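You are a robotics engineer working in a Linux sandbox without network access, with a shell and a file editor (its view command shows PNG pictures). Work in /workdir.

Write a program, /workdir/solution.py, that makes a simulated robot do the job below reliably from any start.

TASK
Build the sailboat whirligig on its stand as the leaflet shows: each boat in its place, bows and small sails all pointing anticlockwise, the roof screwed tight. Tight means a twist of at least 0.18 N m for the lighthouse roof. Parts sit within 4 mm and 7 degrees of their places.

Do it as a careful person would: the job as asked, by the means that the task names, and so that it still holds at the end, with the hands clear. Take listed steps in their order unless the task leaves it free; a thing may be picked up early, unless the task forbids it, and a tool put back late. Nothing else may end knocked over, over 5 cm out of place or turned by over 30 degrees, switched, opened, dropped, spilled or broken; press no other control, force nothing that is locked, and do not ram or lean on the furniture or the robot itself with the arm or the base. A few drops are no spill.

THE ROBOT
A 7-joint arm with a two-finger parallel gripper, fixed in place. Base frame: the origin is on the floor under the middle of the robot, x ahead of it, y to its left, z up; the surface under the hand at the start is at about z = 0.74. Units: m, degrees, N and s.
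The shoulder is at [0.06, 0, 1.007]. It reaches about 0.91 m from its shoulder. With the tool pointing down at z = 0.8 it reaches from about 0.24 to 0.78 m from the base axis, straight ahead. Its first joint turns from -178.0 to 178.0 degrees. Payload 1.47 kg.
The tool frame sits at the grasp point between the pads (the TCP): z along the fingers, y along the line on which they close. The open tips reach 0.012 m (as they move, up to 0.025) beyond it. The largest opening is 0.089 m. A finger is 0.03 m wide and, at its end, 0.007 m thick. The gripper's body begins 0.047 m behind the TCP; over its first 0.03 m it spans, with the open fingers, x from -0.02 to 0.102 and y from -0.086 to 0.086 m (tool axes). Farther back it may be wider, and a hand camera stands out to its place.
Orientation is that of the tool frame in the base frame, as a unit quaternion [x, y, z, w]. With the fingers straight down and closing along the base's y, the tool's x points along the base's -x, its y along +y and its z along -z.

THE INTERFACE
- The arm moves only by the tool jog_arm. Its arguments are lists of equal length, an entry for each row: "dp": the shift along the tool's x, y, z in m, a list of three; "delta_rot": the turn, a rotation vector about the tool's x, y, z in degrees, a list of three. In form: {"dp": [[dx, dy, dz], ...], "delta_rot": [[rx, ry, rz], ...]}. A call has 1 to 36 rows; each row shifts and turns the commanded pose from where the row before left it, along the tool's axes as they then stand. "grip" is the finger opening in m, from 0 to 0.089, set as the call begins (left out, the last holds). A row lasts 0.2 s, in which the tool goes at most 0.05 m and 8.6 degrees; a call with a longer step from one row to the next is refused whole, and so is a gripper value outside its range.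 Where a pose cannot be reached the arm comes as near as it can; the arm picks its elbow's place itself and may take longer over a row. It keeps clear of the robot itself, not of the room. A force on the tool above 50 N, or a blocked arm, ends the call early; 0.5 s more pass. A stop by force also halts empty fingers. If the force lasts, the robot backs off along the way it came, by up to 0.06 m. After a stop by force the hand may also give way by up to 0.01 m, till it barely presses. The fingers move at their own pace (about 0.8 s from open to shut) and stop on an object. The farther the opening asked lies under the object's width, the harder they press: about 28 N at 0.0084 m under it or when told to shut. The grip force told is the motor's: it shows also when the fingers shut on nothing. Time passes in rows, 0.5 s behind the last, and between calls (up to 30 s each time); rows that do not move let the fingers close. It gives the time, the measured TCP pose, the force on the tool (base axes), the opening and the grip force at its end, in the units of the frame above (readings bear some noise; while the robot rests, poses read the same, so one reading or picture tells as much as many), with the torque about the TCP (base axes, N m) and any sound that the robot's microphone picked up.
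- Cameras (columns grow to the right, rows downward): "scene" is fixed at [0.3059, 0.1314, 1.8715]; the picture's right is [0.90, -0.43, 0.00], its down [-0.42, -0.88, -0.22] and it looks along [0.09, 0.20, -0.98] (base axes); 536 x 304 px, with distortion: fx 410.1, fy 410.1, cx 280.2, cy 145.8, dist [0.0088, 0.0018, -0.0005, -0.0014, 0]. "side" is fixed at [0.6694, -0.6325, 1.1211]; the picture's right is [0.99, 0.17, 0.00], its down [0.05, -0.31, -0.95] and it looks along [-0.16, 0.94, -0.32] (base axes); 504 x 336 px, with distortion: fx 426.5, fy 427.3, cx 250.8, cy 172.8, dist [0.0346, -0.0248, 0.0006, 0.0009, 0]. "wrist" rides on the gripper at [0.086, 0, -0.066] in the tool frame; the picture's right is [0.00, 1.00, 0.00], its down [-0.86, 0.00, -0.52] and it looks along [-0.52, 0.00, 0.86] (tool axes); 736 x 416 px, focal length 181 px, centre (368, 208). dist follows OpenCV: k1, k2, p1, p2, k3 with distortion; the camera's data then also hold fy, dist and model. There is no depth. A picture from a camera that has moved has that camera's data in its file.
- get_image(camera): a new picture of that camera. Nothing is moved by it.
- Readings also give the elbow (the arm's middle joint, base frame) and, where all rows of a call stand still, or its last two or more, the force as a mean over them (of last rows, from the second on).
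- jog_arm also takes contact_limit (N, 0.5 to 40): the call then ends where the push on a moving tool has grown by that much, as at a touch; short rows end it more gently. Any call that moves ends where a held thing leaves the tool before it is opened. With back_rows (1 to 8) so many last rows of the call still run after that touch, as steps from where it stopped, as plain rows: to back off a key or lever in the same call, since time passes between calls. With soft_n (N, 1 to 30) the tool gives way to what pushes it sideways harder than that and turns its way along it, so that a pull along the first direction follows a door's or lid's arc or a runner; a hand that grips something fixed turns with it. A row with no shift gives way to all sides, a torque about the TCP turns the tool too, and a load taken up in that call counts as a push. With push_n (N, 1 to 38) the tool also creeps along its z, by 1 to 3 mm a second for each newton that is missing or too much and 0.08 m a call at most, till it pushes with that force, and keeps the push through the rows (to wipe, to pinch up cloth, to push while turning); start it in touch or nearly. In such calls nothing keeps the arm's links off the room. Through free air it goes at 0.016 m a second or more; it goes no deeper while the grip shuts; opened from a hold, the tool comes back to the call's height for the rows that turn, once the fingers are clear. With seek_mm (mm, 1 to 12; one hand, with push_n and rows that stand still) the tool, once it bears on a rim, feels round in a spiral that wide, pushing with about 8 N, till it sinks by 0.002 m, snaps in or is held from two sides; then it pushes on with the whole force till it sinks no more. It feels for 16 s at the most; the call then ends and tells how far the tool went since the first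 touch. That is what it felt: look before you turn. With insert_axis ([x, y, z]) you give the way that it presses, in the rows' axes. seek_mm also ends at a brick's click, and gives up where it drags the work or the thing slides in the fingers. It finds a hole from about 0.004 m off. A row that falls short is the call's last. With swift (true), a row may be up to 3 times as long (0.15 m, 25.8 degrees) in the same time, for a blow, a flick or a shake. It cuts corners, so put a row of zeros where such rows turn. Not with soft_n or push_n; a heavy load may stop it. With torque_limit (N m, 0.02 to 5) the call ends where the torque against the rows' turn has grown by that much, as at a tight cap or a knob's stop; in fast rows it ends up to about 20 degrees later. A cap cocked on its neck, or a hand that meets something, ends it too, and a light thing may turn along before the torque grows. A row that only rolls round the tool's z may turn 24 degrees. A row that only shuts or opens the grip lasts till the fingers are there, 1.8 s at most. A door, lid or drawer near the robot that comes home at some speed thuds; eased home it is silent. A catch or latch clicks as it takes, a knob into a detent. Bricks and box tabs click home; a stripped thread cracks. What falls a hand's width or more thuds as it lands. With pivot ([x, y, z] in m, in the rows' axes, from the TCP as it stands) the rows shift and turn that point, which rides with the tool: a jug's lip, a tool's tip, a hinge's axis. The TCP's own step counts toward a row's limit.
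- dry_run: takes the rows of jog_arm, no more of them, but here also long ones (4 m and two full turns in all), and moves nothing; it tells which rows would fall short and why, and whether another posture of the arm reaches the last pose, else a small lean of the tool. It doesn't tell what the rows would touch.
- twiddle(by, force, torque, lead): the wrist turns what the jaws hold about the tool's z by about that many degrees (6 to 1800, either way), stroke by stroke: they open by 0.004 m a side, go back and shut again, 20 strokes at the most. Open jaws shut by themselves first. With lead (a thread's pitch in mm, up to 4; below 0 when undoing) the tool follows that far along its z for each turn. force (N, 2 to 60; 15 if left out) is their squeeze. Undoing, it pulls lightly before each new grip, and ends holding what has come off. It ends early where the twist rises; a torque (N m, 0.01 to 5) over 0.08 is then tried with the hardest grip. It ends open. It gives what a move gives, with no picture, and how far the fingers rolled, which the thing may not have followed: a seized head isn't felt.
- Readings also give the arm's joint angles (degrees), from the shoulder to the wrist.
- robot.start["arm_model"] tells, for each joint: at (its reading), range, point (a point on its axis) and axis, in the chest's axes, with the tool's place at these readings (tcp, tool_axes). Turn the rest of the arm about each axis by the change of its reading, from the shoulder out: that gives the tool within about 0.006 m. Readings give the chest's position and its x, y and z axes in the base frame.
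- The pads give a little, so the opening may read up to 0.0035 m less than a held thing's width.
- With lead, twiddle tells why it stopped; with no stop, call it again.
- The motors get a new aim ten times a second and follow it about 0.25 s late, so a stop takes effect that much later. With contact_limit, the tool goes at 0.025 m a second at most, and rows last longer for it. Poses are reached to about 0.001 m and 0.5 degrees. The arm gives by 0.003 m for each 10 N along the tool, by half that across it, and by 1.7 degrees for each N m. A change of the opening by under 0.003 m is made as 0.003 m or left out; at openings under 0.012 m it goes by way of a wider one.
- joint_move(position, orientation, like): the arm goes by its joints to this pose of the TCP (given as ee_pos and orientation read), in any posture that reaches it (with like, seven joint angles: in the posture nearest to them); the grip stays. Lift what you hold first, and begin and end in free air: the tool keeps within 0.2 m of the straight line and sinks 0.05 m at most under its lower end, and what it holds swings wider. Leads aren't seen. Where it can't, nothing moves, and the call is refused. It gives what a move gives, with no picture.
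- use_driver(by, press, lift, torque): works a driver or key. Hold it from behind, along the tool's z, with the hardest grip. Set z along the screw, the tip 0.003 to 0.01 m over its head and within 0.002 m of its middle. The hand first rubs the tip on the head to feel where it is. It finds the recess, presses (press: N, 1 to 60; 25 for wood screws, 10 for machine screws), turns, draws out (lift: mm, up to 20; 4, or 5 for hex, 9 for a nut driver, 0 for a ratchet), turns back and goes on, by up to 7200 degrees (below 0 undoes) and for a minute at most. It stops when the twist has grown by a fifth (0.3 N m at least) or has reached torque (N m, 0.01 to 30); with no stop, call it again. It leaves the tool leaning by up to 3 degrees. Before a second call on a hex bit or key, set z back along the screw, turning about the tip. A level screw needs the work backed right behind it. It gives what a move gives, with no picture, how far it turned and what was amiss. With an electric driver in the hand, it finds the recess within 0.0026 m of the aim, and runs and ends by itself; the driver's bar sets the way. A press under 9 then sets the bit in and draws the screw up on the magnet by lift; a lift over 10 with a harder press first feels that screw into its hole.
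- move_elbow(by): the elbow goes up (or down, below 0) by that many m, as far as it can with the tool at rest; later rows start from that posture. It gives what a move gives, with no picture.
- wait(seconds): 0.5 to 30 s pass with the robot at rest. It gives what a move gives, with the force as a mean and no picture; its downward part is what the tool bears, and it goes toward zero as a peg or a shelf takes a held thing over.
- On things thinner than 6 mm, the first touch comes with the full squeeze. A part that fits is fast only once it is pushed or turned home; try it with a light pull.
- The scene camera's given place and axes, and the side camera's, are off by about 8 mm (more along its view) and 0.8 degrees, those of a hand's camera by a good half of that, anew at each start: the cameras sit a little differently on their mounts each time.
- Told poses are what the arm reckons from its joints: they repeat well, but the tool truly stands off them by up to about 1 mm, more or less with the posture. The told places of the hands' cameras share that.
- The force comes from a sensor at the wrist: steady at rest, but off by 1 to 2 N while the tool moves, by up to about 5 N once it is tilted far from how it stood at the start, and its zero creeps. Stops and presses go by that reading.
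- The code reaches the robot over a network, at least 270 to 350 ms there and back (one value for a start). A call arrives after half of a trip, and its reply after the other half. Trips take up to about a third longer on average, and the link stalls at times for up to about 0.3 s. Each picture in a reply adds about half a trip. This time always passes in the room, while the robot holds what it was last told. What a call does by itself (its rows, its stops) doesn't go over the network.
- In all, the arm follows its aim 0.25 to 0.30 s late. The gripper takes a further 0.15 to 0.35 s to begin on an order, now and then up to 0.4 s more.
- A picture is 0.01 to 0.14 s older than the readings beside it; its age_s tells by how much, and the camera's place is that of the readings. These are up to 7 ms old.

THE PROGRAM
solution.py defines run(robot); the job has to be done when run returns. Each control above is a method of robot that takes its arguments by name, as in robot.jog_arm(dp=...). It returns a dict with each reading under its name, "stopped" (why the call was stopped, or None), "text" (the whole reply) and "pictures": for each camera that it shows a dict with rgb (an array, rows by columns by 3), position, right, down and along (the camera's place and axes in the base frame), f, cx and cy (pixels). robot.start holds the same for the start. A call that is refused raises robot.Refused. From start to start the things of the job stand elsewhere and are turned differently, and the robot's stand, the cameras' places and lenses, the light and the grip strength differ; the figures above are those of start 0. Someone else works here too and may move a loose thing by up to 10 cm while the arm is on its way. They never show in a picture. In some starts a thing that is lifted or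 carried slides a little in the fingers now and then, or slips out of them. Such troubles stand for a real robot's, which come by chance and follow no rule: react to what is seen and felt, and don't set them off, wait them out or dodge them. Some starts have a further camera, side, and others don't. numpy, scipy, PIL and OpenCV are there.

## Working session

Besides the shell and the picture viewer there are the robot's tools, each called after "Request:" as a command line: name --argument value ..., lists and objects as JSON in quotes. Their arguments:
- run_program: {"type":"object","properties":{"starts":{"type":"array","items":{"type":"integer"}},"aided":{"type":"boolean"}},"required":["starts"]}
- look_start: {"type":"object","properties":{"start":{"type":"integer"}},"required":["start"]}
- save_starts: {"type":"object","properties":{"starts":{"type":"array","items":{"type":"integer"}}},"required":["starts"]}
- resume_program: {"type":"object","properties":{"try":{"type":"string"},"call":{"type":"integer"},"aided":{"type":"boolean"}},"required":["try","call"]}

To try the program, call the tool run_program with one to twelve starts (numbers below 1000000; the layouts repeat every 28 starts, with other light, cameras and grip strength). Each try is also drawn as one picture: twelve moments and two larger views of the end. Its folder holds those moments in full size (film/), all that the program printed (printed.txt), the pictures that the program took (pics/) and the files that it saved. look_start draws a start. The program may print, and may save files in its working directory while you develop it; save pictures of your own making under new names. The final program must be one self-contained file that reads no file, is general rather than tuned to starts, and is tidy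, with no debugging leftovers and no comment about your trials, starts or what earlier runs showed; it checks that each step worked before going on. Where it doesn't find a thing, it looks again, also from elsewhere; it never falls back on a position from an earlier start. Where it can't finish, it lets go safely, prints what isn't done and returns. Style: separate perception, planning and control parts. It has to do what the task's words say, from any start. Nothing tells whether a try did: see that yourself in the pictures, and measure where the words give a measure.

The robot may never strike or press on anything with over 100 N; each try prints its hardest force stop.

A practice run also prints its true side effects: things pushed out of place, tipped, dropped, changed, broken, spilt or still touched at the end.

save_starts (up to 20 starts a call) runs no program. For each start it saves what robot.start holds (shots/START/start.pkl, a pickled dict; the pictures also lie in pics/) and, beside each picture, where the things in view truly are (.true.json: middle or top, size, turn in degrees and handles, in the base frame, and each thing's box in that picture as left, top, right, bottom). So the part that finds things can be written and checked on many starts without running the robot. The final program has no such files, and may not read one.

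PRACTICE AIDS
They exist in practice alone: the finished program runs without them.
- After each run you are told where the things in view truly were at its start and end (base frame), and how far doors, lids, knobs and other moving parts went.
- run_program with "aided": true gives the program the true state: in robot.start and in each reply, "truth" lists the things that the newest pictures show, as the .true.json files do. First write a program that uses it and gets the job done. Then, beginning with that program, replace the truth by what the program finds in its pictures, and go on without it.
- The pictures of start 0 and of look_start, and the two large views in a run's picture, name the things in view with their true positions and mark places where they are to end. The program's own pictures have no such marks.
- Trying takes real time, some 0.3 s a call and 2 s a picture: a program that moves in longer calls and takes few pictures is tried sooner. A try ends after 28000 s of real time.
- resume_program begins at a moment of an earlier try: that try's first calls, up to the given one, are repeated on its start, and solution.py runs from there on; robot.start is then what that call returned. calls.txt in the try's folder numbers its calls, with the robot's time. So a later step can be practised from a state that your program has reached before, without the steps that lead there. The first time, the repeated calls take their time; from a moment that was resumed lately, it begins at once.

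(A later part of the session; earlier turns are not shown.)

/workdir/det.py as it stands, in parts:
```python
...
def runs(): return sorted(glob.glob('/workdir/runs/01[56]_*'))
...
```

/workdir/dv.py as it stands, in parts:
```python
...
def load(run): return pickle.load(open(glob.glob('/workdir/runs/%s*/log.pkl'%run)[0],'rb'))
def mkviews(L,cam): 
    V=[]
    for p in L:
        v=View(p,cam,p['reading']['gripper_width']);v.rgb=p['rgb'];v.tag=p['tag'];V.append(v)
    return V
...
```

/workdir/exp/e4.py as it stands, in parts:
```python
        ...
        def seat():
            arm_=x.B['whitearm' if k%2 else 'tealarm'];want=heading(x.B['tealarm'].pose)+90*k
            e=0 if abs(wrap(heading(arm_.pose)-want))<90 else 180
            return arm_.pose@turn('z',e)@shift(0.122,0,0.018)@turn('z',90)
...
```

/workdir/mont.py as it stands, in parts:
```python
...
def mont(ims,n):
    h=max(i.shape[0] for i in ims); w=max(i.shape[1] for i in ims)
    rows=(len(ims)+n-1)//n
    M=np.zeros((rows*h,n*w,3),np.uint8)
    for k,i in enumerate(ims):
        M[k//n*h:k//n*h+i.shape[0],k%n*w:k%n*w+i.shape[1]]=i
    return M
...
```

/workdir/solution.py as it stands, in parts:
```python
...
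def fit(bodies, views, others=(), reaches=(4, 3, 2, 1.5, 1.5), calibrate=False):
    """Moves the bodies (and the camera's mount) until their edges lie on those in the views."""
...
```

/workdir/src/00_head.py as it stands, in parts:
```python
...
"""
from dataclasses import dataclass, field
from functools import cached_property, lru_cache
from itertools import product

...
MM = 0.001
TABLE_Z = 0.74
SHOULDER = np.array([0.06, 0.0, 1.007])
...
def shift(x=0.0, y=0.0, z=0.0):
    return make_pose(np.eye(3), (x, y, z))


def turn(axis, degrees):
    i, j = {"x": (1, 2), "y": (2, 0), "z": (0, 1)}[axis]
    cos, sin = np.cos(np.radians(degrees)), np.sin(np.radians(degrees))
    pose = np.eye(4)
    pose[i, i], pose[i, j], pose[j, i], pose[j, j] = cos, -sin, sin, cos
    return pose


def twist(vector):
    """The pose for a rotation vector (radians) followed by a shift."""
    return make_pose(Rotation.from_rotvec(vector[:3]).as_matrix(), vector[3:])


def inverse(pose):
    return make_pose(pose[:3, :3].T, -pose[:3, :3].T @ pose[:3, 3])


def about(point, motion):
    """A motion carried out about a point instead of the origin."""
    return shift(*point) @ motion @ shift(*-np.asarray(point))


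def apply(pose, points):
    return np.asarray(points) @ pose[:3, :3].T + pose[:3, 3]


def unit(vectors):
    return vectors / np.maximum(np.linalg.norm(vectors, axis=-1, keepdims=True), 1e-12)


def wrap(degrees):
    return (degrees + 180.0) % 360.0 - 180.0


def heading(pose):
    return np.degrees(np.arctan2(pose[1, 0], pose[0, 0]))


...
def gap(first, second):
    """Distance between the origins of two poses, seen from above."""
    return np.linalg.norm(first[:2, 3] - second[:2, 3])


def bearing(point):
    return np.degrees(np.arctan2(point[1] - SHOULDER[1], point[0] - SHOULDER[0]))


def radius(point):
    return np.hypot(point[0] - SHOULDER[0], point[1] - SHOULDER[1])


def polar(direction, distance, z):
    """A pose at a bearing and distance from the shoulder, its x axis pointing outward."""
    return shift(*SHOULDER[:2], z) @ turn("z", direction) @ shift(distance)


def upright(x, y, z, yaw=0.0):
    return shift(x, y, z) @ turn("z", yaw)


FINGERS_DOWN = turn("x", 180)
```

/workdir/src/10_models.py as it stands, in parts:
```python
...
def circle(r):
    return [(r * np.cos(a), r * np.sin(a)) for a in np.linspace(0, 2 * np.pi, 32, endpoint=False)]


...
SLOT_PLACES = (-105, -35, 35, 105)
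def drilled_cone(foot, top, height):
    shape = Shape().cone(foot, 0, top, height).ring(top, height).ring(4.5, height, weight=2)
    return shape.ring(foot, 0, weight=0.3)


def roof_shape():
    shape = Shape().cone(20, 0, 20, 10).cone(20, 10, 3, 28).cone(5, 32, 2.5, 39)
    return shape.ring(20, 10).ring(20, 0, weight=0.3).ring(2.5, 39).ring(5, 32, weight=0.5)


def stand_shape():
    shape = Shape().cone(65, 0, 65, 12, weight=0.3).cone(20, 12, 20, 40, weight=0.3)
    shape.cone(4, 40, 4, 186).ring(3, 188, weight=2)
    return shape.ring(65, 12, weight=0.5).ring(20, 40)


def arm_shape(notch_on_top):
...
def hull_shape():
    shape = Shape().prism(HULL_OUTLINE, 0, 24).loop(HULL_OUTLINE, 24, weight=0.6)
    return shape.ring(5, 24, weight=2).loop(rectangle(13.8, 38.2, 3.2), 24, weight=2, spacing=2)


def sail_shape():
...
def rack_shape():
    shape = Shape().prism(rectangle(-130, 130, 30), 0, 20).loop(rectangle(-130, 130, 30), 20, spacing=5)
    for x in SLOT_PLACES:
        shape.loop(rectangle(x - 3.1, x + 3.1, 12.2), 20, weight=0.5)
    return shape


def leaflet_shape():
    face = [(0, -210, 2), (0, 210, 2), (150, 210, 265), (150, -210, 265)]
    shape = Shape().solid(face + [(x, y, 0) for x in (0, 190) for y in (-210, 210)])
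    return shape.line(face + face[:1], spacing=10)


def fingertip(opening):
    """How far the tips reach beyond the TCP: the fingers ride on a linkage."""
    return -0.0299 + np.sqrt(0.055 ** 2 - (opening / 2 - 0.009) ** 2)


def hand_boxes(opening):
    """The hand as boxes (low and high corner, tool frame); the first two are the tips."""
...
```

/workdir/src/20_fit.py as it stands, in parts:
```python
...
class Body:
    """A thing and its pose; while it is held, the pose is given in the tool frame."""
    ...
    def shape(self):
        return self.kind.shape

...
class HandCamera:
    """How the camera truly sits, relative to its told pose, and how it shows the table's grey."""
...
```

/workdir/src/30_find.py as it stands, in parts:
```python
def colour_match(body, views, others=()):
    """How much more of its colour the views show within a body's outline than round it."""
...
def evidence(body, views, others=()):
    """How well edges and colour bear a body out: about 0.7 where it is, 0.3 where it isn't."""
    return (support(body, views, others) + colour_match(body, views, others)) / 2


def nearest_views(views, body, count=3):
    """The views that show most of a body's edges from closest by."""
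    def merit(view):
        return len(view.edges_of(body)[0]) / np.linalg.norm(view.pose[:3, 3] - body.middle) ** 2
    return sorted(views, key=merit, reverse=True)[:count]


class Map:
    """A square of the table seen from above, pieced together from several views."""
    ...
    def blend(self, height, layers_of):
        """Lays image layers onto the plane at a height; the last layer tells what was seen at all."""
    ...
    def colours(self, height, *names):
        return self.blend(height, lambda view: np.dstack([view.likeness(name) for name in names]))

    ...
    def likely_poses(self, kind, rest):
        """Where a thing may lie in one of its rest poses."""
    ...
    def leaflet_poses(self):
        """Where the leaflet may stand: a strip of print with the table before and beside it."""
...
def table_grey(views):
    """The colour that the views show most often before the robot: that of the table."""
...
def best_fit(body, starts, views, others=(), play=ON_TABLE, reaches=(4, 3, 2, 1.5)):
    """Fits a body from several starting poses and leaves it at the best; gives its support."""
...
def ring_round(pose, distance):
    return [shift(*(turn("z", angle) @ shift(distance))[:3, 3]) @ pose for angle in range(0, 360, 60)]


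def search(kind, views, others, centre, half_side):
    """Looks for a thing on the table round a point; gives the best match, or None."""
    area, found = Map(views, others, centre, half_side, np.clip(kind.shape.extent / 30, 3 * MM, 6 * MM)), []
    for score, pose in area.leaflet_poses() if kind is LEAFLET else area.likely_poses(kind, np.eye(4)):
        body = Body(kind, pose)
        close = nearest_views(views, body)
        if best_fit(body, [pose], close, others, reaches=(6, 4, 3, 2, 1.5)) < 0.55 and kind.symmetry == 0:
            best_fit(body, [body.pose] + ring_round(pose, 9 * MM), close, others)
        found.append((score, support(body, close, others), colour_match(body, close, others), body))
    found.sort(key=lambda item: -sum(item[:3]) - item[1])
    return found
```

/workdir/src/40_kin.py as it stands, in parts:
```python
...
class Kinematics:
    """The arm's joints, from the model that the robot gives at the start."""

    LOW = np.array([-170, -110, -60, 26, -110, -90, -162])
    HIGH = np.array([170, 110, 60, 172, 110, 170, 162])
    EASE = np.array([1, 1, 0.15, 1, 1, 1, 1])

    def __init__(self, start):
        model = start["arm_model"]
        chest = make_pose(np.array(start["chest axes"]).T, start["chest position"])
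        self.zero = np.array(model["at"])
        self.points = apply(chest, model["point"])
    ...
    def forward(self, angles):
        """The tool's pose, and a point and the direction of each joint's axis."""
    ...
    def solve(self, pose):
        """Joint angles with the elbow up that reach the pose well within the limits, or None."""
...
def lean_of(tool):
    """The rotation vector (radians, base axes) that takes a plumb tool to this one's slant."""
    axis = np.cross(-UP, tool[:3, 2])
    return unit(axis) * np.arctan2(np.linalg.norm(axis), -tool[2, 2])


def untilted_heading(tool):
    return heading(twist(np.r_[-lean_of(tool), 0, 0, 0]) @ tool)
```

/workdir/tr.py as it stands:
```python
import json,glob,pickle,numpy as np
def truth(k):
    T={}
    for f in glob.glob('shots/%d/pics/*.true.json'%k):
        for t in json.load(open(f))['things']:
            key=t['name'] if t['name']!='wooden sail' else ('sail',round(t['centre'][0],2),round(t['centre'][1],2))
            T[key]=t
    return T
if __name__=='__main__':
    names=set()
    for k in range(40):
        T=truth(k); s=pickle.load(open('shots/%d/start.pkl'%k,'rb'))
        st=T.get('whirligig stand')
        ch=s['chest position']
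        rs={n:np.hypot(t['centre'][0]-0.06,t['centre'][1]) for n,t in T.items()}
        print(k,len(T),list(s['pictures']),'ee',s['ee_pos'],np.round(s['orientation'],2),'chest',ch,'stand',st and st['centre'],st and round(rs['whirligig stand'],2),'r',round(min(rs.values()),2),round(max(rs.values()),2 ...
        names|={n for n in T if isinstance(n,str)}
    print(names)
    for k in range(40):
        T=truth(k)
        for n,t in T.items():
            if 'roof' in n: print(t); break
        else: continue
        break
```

```bash
cd /workdir && cat > src/15_kinds.py <<'EOF'


@dataclass(frozen=True, eq=False)
class Grip:
    """A way to pinch a part: the jaws close along the frame's y, the tips reach down to its origin."""
    frame: np.ndarray
    width: float
    cost: float = 0.0


@dataclass(frozen=True, eq=False)
class Kind:
    """A sort of thing.

    symmetry is the turn about its z axis that leaves it alike (0: any turn), and slant is
    how far the hand may lean when it fits the part.
    """
    name: str
    shape: Shape
    colour: str
    symmetry: int = 360
    grips: tuple = ()
    slant: float = 0.0


def across(width, height, x=0.0, cost=0.0):
    return Grip(shift(x * MM, 0, height * MM), width * MM, cost)


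def round_part(name, shape, colour, width, height, slant=10):
    return Kind(name, shape, colour, 0, (across(width, height),), slant)


STAND = Kind("stand", stand_shape(), "black", 0)
RACK = Kind("rack", rack_shape(), "wood", 180)
LEAFLET = Kind("leaflet", leaflet_shape(), "print")
BRASS_DISC = round_part("brass disc", drilled_cone(28, 28, 8), "brass", 56, 2)
TEAL_ARM = Kind("teal arm", arm_shape(True), "teal", 180, (across(28, 2),), 10)
WHITE_ARM = Kind("white arm", arm_shape(False), "white", 180, (across(28, 2),), 10)
WHITE_TOWER = round_part("white tower piece", drilled_cone(26, 22, 45), "white", 46.5, 28)
BLACK_TOWER = round_part("black tower piece", drilled_cone(22, 17, 35), "black", 39, 18)
GALLERY = round_part("gallery disc", drilled_cone(27, 27, 9), "sea green", 54, 2)
LANTERN = round_part("lantern bead", drilled_cone(15, 15, 22), "yellow", 30, 5)
ROOF = round_part("roof", roof_shape(), "red", 40, 2, slant=0)
HULLS = [Kind(colour + " hull", hull_shape(), colour, 360, (across(36, 8),), 35)
         for colour in ("red", "blue", "orange", "green")]
SAIL = Kind("sail", sail_shape(), "canvas", 360,
            (across(5, 76), across(5, 88, cost=1), Grip(shift(-9.5 * MM, 0, 113 * MM) @ turn("z", 90), 26 * MM, 6)), 45)

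RACK_SLOTS = [shift(x * MM, 0, 6 * MM) @ turn("z", 90) for x in SLOT_PLACES]
ROD_TIP = 188 * MM
STACK = [(BRASS_DISC, 40), (TEAL_ARM, 48), (WHITE_ARM, 48), (WHITE_TOWER, 66), (BLACK_TOWER, 111),
         (GALLERY, 146), (LANTERN, 155), (ROOF, 177)]
PEG_SEAT = shift(122 * MM, 0, 13 * MM) @ turn("z", 90)
SLOT_SEAT = shift(26 * MM, 0, 10 * MM)
EOF
python3 - <<'EOF'
s=open('/workdir/src/30_find.py').read()
s=s[:s.index('def search(')]+'''def search(kind, views, others, centre, half_side):
    """Looks for a thing on the table round a point; gives the best match, or None."""
    area = Map(views, others, centre, half_side, np.clip(kind.shape.extent / 30, 3 * MM, 6 * MM))
    best = 0.0, None
    for score, pose in area.leaflet_poses() if kind is LEAFLET else area.likely_poses(kind, np.eye(4)):
        body = Body(kind, pose)
        close = nearest_views(views, body)
        edges = best_fit(body, [pose], close, others, reaches=(6, 4, 3, 2, 1.5))
        if edges < 0.55 and kind.symmetry == 0:
            edges = best_fit(body, [body.pose] + ring_round(pose, 9 * MM), close, others)
        merit = score + 2 * edges + colour_match(body, close, others)
        if merit > max(best[0], 2.3):
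            best = merit, body
    return best[1]


class Scene:
    """What is known to be where."""

    WORKSPACE = (0.45, 0.05), 0.8
    SEARCH_ORDER = [STAND, TEAL_ARM, *HULLS, RACK, WHITE_ARM, LEAFLET, BRASS_DISC, GALLERY, WHITE_TOWER,
                    ROOF, LANTERN, BLACK_TOWER]

    def __init__(self):
        self.bodies = []
        self.mounted = []
        self.table = np.zeros((0, 2), np.float32)
        self.clutter = np.zeros((0, 3))

    def the(self, kind):
        return next((body for body in self.bodies if body.kind is kind), None)

    def loose(self, kind):
        return [body for body in self.bodies if body.kind is kind and body not in self.mounted]

    @property
    def held(self):
        return next((body for body in self.bodies if body.held), None)

    def without(self, *bodies):
        return [body for body in self.bodies if body not in bodies]

    def missing(self):
        lacking = [kind for kind in self.SEARCH_ORDER if not self.the(kind)]
        return lacking + [SAIL] * (len(HULLS) - sum(body.kind is SAIL for body in self.bodies))

    def take_stock(self, views):
        """Looks for everything that isn't known yet."""
        for kind in self.missing():
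            body = self.racked_sail(views) if kind is SAIL else search(kind, views, self.bodies, *self.WORKSPACE)
            if body:
                self.bodies.append(body)

    def racked_sail(self, views):
        """A sail in a slot of the rack that isn't known to be taken, or None."""
        rack = self.the(RACK)
        for slot in RACK_SLOTS if rack else ():
            sail = Body(SAIL, rack.pose @ slot)
            if all(gap(sail.pose, other.pose) > 0.03 for other in self.loose(SAIL)):
                if self.sight_sail(sail, nearest_views(views, sail, 4)):
                    return sail
        return None

    def sight_sail(self, sail, views):
        """Fits an upright sail, whichever way it points."""
        rated = []
        for pose in (sail.pose, sail.pose @ turn("z", 180)):
            best_fit(sail, [pose], views, self.bodies, (0, 0, 2, 3, 3, 0))
            rated.append((evidence(sail, views, self.bodies), sail.pose))
        merit, sail.pose = max(rated, key=lambda item: item[0])
        return merit > 0.42

    def map_table(self, views):
        """Finds the table's outline, and what lies on it that is no part of the kit."""
        area = Map(views, self.bodies, *self.WORKSPACE, 5 * MM)
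        grey, printed, seen = cv2.split(area.colours(0.0, "table", "print"))
        known = np.zeros(seen.shape, np.uint8)
        for body in self.bodies:
            cells = (apply(body.pose, np.vstack(body.shape.corners))[:, :2] - area.places[0, 0]) / area.cell
            cv2.fillConvexPoly(known, cv2.convexHull(cells.round().astype(np.int32)), 1)
        bare = cv2.morphologyEx(np.uint8((grey > 0.6) & (printed < 0.5)), cv2.MORPH_OPEN, np.ones((5, 5)))
        labels = cv2.connectedComponents(bare)[1]
        top = labels == np.bincount(labels[labels > 0]).argmax()
        self.table = cv2.convexHull(area.places[top].astype(np.float32))[:, 0]
        odd = (grey < 0.5) & (seen > 0.9) & (cv2.dilate(known, np.ones((9, 9))) == 0)
        odd = cv2.morphologyEx(np.uint8(odd), cv2.MORPH_OPEN, np.ones((5, 5)))[::2, ::2] > 0
        self.clutter = np.array([(x, y, TABLE_Z + z) for x, y in area.places[::2, ::2][odd]
                                 if self.inland((x, y)) > 0.03 for z in (0.02, 0.05, 0.08)]).reshape(-1, 3)

    def inland(self, point):
        """How far a point lies within the table's edge."""
        return cv2.pointPolygonTest(self.table, (float(point[0]), float(point[1])), True)

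    def sight(self, body, views):
        """Finds a thing that lay on the table again, near where it was; tells whether it did."""
        if body.kind is SAIL:
            return self.sight_sail(body, views)
        others = self.without(body)
        again = Body(body.kind, body.pose)
        fit([again], views, others, reaches=(6, 4, 3, 2, 1.5))
        found = [again, search(body.kind, views, others, body.middle, 0.13 + body.shape.extent)]
        merit, best = max(((evidence(match, views, others) + 0.03 * (match is again), match)
                           for match in found if match), key=lambda item: item[0])
        if merit > 0.45:
            body.pose = nearest_twin(best.kind, best.pose, body.pose)
        return merit > 0.45

    def sight_stand(self, views):
        """Finds the stand again, and takes what is mounted on it along."""
        stand = self.the(STAND)
        before = stand.pose
        if best_fit(stand, [before], views, self.bodies) < 0.45:
            stand.pose = before
            if not self.sight(stand, views):
                return False
        stand.pose = upright(*stand.pose[:3, 3], heading(before))
        for body in self.mounted:
            body.pose = stand.pose @ inverse(before) @ body.pose
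        return True

    def sight_cross(self, views, span=12):
        """Finds how far the arms have turned on the rod, and takes the boats along."""
        stand, teal = self.the(STAND), self.the(TEAL_ARM)
        before = heading(teal.pose)
        starts = [teal.pose @ turn("z", yaw) for yaw in np.arange(-span, span + 1, 3)]
        merit = best_fit(teal, starts, views, self.bodies, (0, 0, 3, 0, 0, 0))
        turned = about(stand.pose[:3, 3], turn("z", heading(teal.pose) - before))
        for body in [stand] + self.mounted:
            if body is not teal:
                body.pose = turned @ body.pose
        if self.the(WHITE_ARM) in self.mounted:
            fit([self.the(WHITE_ARM)], views, self.bodies, (0, 0, 2, 0, 0, 0))
        return merit > 0.4

    def sight_mounted(self, body, seat, views):
        """Checks that a part sits on its seat; gives how far above it is seen, or None if it isn't."""
        starts = [shift(z=rise * MM) @ seat for rise in (0, 5, 10, 15)]
        best_fit(body, starts, views, self.bodies, (1, 1, 2, 0.3, 0.3, 3))
        seen = evidence(body, views, self.bodies) > 0.4
        return body.pose[2, 3] - seat[2, 3] if seen else None


def twins(kind, pose, step=15):
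    """The poses in which a thing looks the same."""
    return [pose @ turn("z", yaw) for yaw in range(0, 360, kind.symmetry or step)]


def nearest_twin(kind, pose, model):
    return min(twins(kind, pose, 1), key=lambda twin: -np.trace(twin[:3, :3].T @ model[:3, :3]))
'''
open('/workdir/src/30_find.py','w').write(s)
s=open('/workdir/src/40_kin.py').read()
s=s.replace("[-170, -110, -60, 26, -110, -90, -162]","[-170, -40, -60, 26, -110, -90, -162]")
open('/workdir/src/40_kin.py','w').write(s)
EOF
cat > src/45_plan.py <<'EOF'


def wrist_turn(tool):
    return wrap(untilted_heading(tool) - bearing(tool[:3, 3]))


def arc(start, end):
    """Poses from start to end that swing round the shoulder and never wind the wrist up."""
    def numbers(tool):
        direction = bearing(tool[:3, 3])
        return np.r_[direction, radius(tool[:3, 3]), tool[2, 3], wrist_turn(tool), lean_of(turn("z", -direction) @ tool)]

    first, change = numbers(start), numbers(end) - numbers(start)
    length = np.linalg.norm([np.radians(change[0]) * 0.6, change[1], change[2]])
    count = int(max(length / 0.04, (abs(change[3]) + np.degrees(np.linalg.norm(change[4:]))) / 12)) + 1
    return [polar(*row[:3]) @ twist(np.r_[row[4:], 0, 0, 0]) @ turn("z", row[3]) @ FINGERS_DOWN
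            for row in first + np.linspace(0, 1, count + 1)[1:, None] * change]


def box_distance(boxes, pose, points, far=0.04):
    """The distance from boxes (given in the frame pose) to the nearest of the points, far at most."""
    local = apply(inverse(pose), points)
    local = local[((local > boxes[:, 0].min(0) - far) & (local < boxes[:, 1].max(0) + far)).all(1)]
    outside = np.maximum(np.maximum(boxes[:, None, 0] - local, local - boxes[:, None, 1]), 0)
    return np.sqrt(np.einsum("ijk,ijk->ij", outside, outside).min(initial=far ** 2))


def lowest_point(boxes, pose):
    return pose[2, 3] + (boxes * pose[2, :3]).min(1).sum(1).min()


def hand_on(frame, width, tilt):
    """The tool's pose for a grip, leaning by tilt; the tips' low corner then takes the grip's place."""
    half_finger, angle = 15 * MM, np.radians(tilt)
    ahead = 0.85 * half_finger * np.cos(angle) * np.clip(tilt / 30, -1, 1)
    return (frame @ shift(ahead, 0, half_finger * abs(np.sin(angle))) @ turn("y", -tilt)
            @ FINGERS_DOWN @ shift(z=-fingertip(width)))


@dataclass
class Grasp:
    """How a part is taken up: the tool's pose, the opening on the way in and the part's width."""
    cost: float
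    tool: np.ndarray
    opening: float
    width: float


class Planner:
    """Chooses grasps, places and routes that the arm can reach and that touch nothing."""

    HOVER = 0.06
    TILTS = (0, 10, -10, 20, -20, 28, -28, 35, -35, 42, 48)

    def __init__(self, kinematics, scene):
        self.kinematics, self.scene = kinematics, scene

    def obstacles(self, bodies):
        return np.vstack([self.scene.clutter] + [apply(b.pose, b.shape.skin) for b in bodies if not b.held])

    def clearance(self, tool, opening, points, held=None):
        """The room round the hand, the forearm and what is held; -1 if the pose can't be had."""
        boxes = hand_boxes(opening)
        room = box_distance(boxes, tool, points)
        if held:
            room = min(room, box_distance(held.shape.boxes, tool @ held.pose, points))
        if room < MM or lowest_point(boxes, tool) < TABLE_Z + 0.5 * MM:
            return -1.0
        angles = self.kinematics.solve(tool)
        if angles is None:
            return -1.0
        joints = self.kinematics.forward(angles)[1]
        links = np.vstack([np.linspace(joints[3], joints[4], 12), np.linspace(joints[4], joints[6], 4)])
        high = points[points[:, 2] > links[:, 2].min() - 0.1]
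        return min(room, np.linalg.norm(high[:, None] - links, axis=2).min(initial=1.0) - 0.055)

    def access(self, tool, opening, points, rises):
        """What it costs to bring the hand straight down to a pose; infinite if it can't be done."""
        room = np.inf
        for rise in rises:
            room = min(room, self.clearance(shift(z=rise) @ tool, opening, points))
            if room < 1.5 * MM:
                return np.inf
        return max(0.0, 8 - room / MM) / 2 + abs(wrist_turn(tool)) / 150

    def cheapest(self, tools, cost_of):
        """The tool pose of least cost, trying those first that turn the wrist least."""
        best = np.inf, None
        for tool in sorted(tools, key=lambda tool: abs(wrist_turn(tool))):
            if abs(wrist_turn(tool)) / 150 >= best[0]:
                break
            best = min(best, (cost_of(tool), tool), key=lambda item: item[0])
        return best

    def holds(self, body, slant):
        """The ways to hold a part, cheapest first: cost, the tool in the part's frame, and width."""
        found = []
        for grip, tilt in product(body.kind.grips, self.TILTS):
            for yaw in (0, 180) if body.kind.symmetry == 360 else (0,):
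                tool = hand_on(grip.frame @ turn("z", yaw), grip.width, tilt)
                if abs(tilt) <= slant and box_distance(hand_boxes(grip.width + 8 * MM), tool, body.shape.skin) > 2 * MM:
                    found.append((grip.cost + abs(tilt) / 10 + 0.3 * (tilt < 0), tool, grip.width))
        return sorted(found, key=lambda item: item[0])

    def grasp(self, body, hold, width, points):
        """The best way in to a part with a given hold, with the jaws as wide as there is room for."""
        best = Grasp(np.inf, None, 0, width)
        for spare, penalty in ((18 * MM, 0), (10 * MM, 0.7), (5 * MM, 2)):
            opening = min(width + spare, 0.088)
            if penalty < best.cost:
                cost, tool = self.cheapest([twin @ hold for twin in twins(body.kind, body.pose)],
                                           lambda tool: self.access(tool, opening, points, (0, self.HOVER, 0.03)))
                best = min(best, Grasp(cost + penalty, tool, opening, width), key=lambda grasp: grasp.cost)
        return best

    def placing(self, poses, hold, width, points, rises):
        """The best of the tool poses that bring a held part down to one of the poses."""
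        return self.cheapest([pose @ hold for pose in poses],
                             lambda tool: self.access(tool, width + 10 * MM, points, rises))

    def transfer(self, body, poses, rises, slant, bodies=None):
        """The best grasp with which a part can be taken and brought to one of the poses, or None."""
        points = self.obstacles([other for other in bodies or self.scene.bodies if other is not body])
        best = Grasp(np.inf, None, 0, 0)
        for cost, hold, width in self.holds(body, slant):
            if cost >= best.cost:
                break
            cost += self.placing(poses, hold, width, points, rises)[0]
            if cost < best.cost:
                grasp = self.grasp(body, hold, width, points)
                grasp.cost += cost
                best = min(best, grasp, key=lambda grasp: grasp.cost)
        return best if best.tool is not None else None

    def free_spots(self, body, near):
        """Poses on bare table, within easy reach and clear of the whirligig; the nearest first."""
        points, stand = self.obstacles(self.scene.without(body)), self.scene.the(STAND)
        spots = [polar(direction, distance, TABLE_Z)
                 for direction, distance in product(range(-70, 110, 5), np.arange(0.36, 0.65, 0.04))]
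        for spot in sorted(spots, key=lambda spot: np.linalg.norm(spot[:2, 3] - near[:2])):
            poses = [pose for pose in (spot @ turn("z", yaw) for yaw in range(0, 360, 15))
                     if gap(spot, stand.pose) > 0.2 + body.shape.extent / 2
                     and min(map(self.scene.inland, apply(pose, body.shape.boxes.reshape(-1, 3)))) > 0.04
                     and box_distance(body.shape.boxes, pose, points) > 0.025]
            if len(poses) >= 4:
                yield poses

    def parking(self, body):
        """A grasp and a spot with which a part can be brought within easy reach, or None."""
        for poses in islice(self.free_spots(body, body.middle), 12):
            grasp = self.transfer(body, poses, (0, self.HOVER), 90)
            if grasp:
                return grasp, poses
        return None

    def release_height(self, tool, opening, points):
        """How far above a pose the hand has to stop, so as not to touch the rod."""
        boxes = hand_boxes(opening)
        return next((rise for rise in np.arange(0, 0.14, MM)
                     if box_distance(boxes, shift(z=rise) @ tool, points) > 3 * MM), 0.14)

    def within_reach(self, tool):
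        """The pose itself, or the nearest one at that height and bearing that the arm reaches."""
        inward = unit(np.r_[SHOULDER[:2] - tool[:2, 3], 0]) * np.sign(radius(tool[:3, 3]) - 0.45)
        for step in np.arange(0, 0.3, 0.01):
            if self.kinematics.solve(shift(*step * inward) @ tool) is not None:
                return shift(*step * inward) @ tool
        return tool

    def climb(self, tool, height):
        """Poses that lead up to a height, as straight as the arm's reach allows."""
        count = int(np.ceil(max(height - tool[2, 3], 0) / 0.03))
        return [self.within_reach(shift(z=rise) @ tool) for rise in np.linspace(0, height - tool[2, 3], count + 1)[1:]]

    def route(self, start, end, opening):
        """Poses that lead from start to end: up, round and down, no higher than is needed."""
        points, held = self.obstacles(self.scene.bodies), self.scene.held

        def room(poses):
            return min((self.clearance(tool, opening, points, held) for tool in poses), default=1.0)

        best, wanted = (-np.inf, None), min(0.025, room([start, end]) - MM)
        for height in np.arange(max(start[2, 3], end[2, 3]), 1.2, 0.025):
            up, down = [start] + self.climb(start, height), self.climb(end, height)[::-1] + [end]
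            over = [self.within_reach(tool) for tool in arc(up[-1], down[0])[:-1]]
            spare = min(room(over[1:-1]) - 0.025, room(up + over[:1] + over[-1:] + down) - wanted)
            best = max(best, (spare, up[1:] + over + down), key=lambda item: item[0])
            if spare >= 0:
                break
        return best[1]
EOF
sed -i 's/from itertools import product/from itertools import islice, product/; s/from dataclasses import dataclass, field/from dataclasses import dataclass/' src/00_head.py
cat > t3.py <<'EOF'
from det import *
ims=[]
for d in runs():
    k=int(d.split('start')[1]);L=pickle.load(open(d+'/log.pkl','rb'));cam=HandCamera();V=mkviews(L,cam);cam.grey=table_grey(V)
    S=Scene();S.take_stock(V);S.map_table(V);print(k,[q.name for q in S.missing()],len(S.clutter))
    m=Map(V,[],*S.WORKSPACE,0.004);im=np.ascontiguousarray(m.blend(0.0,lambda v:v.image)[...,:3].clip(0,255).astype(np.uint8)[...,::-1])
    px=lambda p:((p[...,:2]-m.places[0,0])/m.cell).round().astype(np.int32)
    cv2.polylines(im,[px(S.table)],True,(0,255,255))
    for p in px(S.clutter): cv2.circle(im,tuple(p),1,(0,0,255))
    ims.append(im)
    pickle.dump(([(b.kind.name,b.pose) for b in S.bodies],S.table,S.clutter),open('v/scene%d.pkl'%k,'wb'))
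cv2.imwrite('v/a.png',mont(ims,4))
EOF
time python3 t3.py
```

```text
22 [] 0
0 [] 0
11 [] 0
14 [] 189
2 [] 249
20 [] 0
9 [] 0
real	3m42.374s
user	3m34.818s
sys	0m1.972s
```

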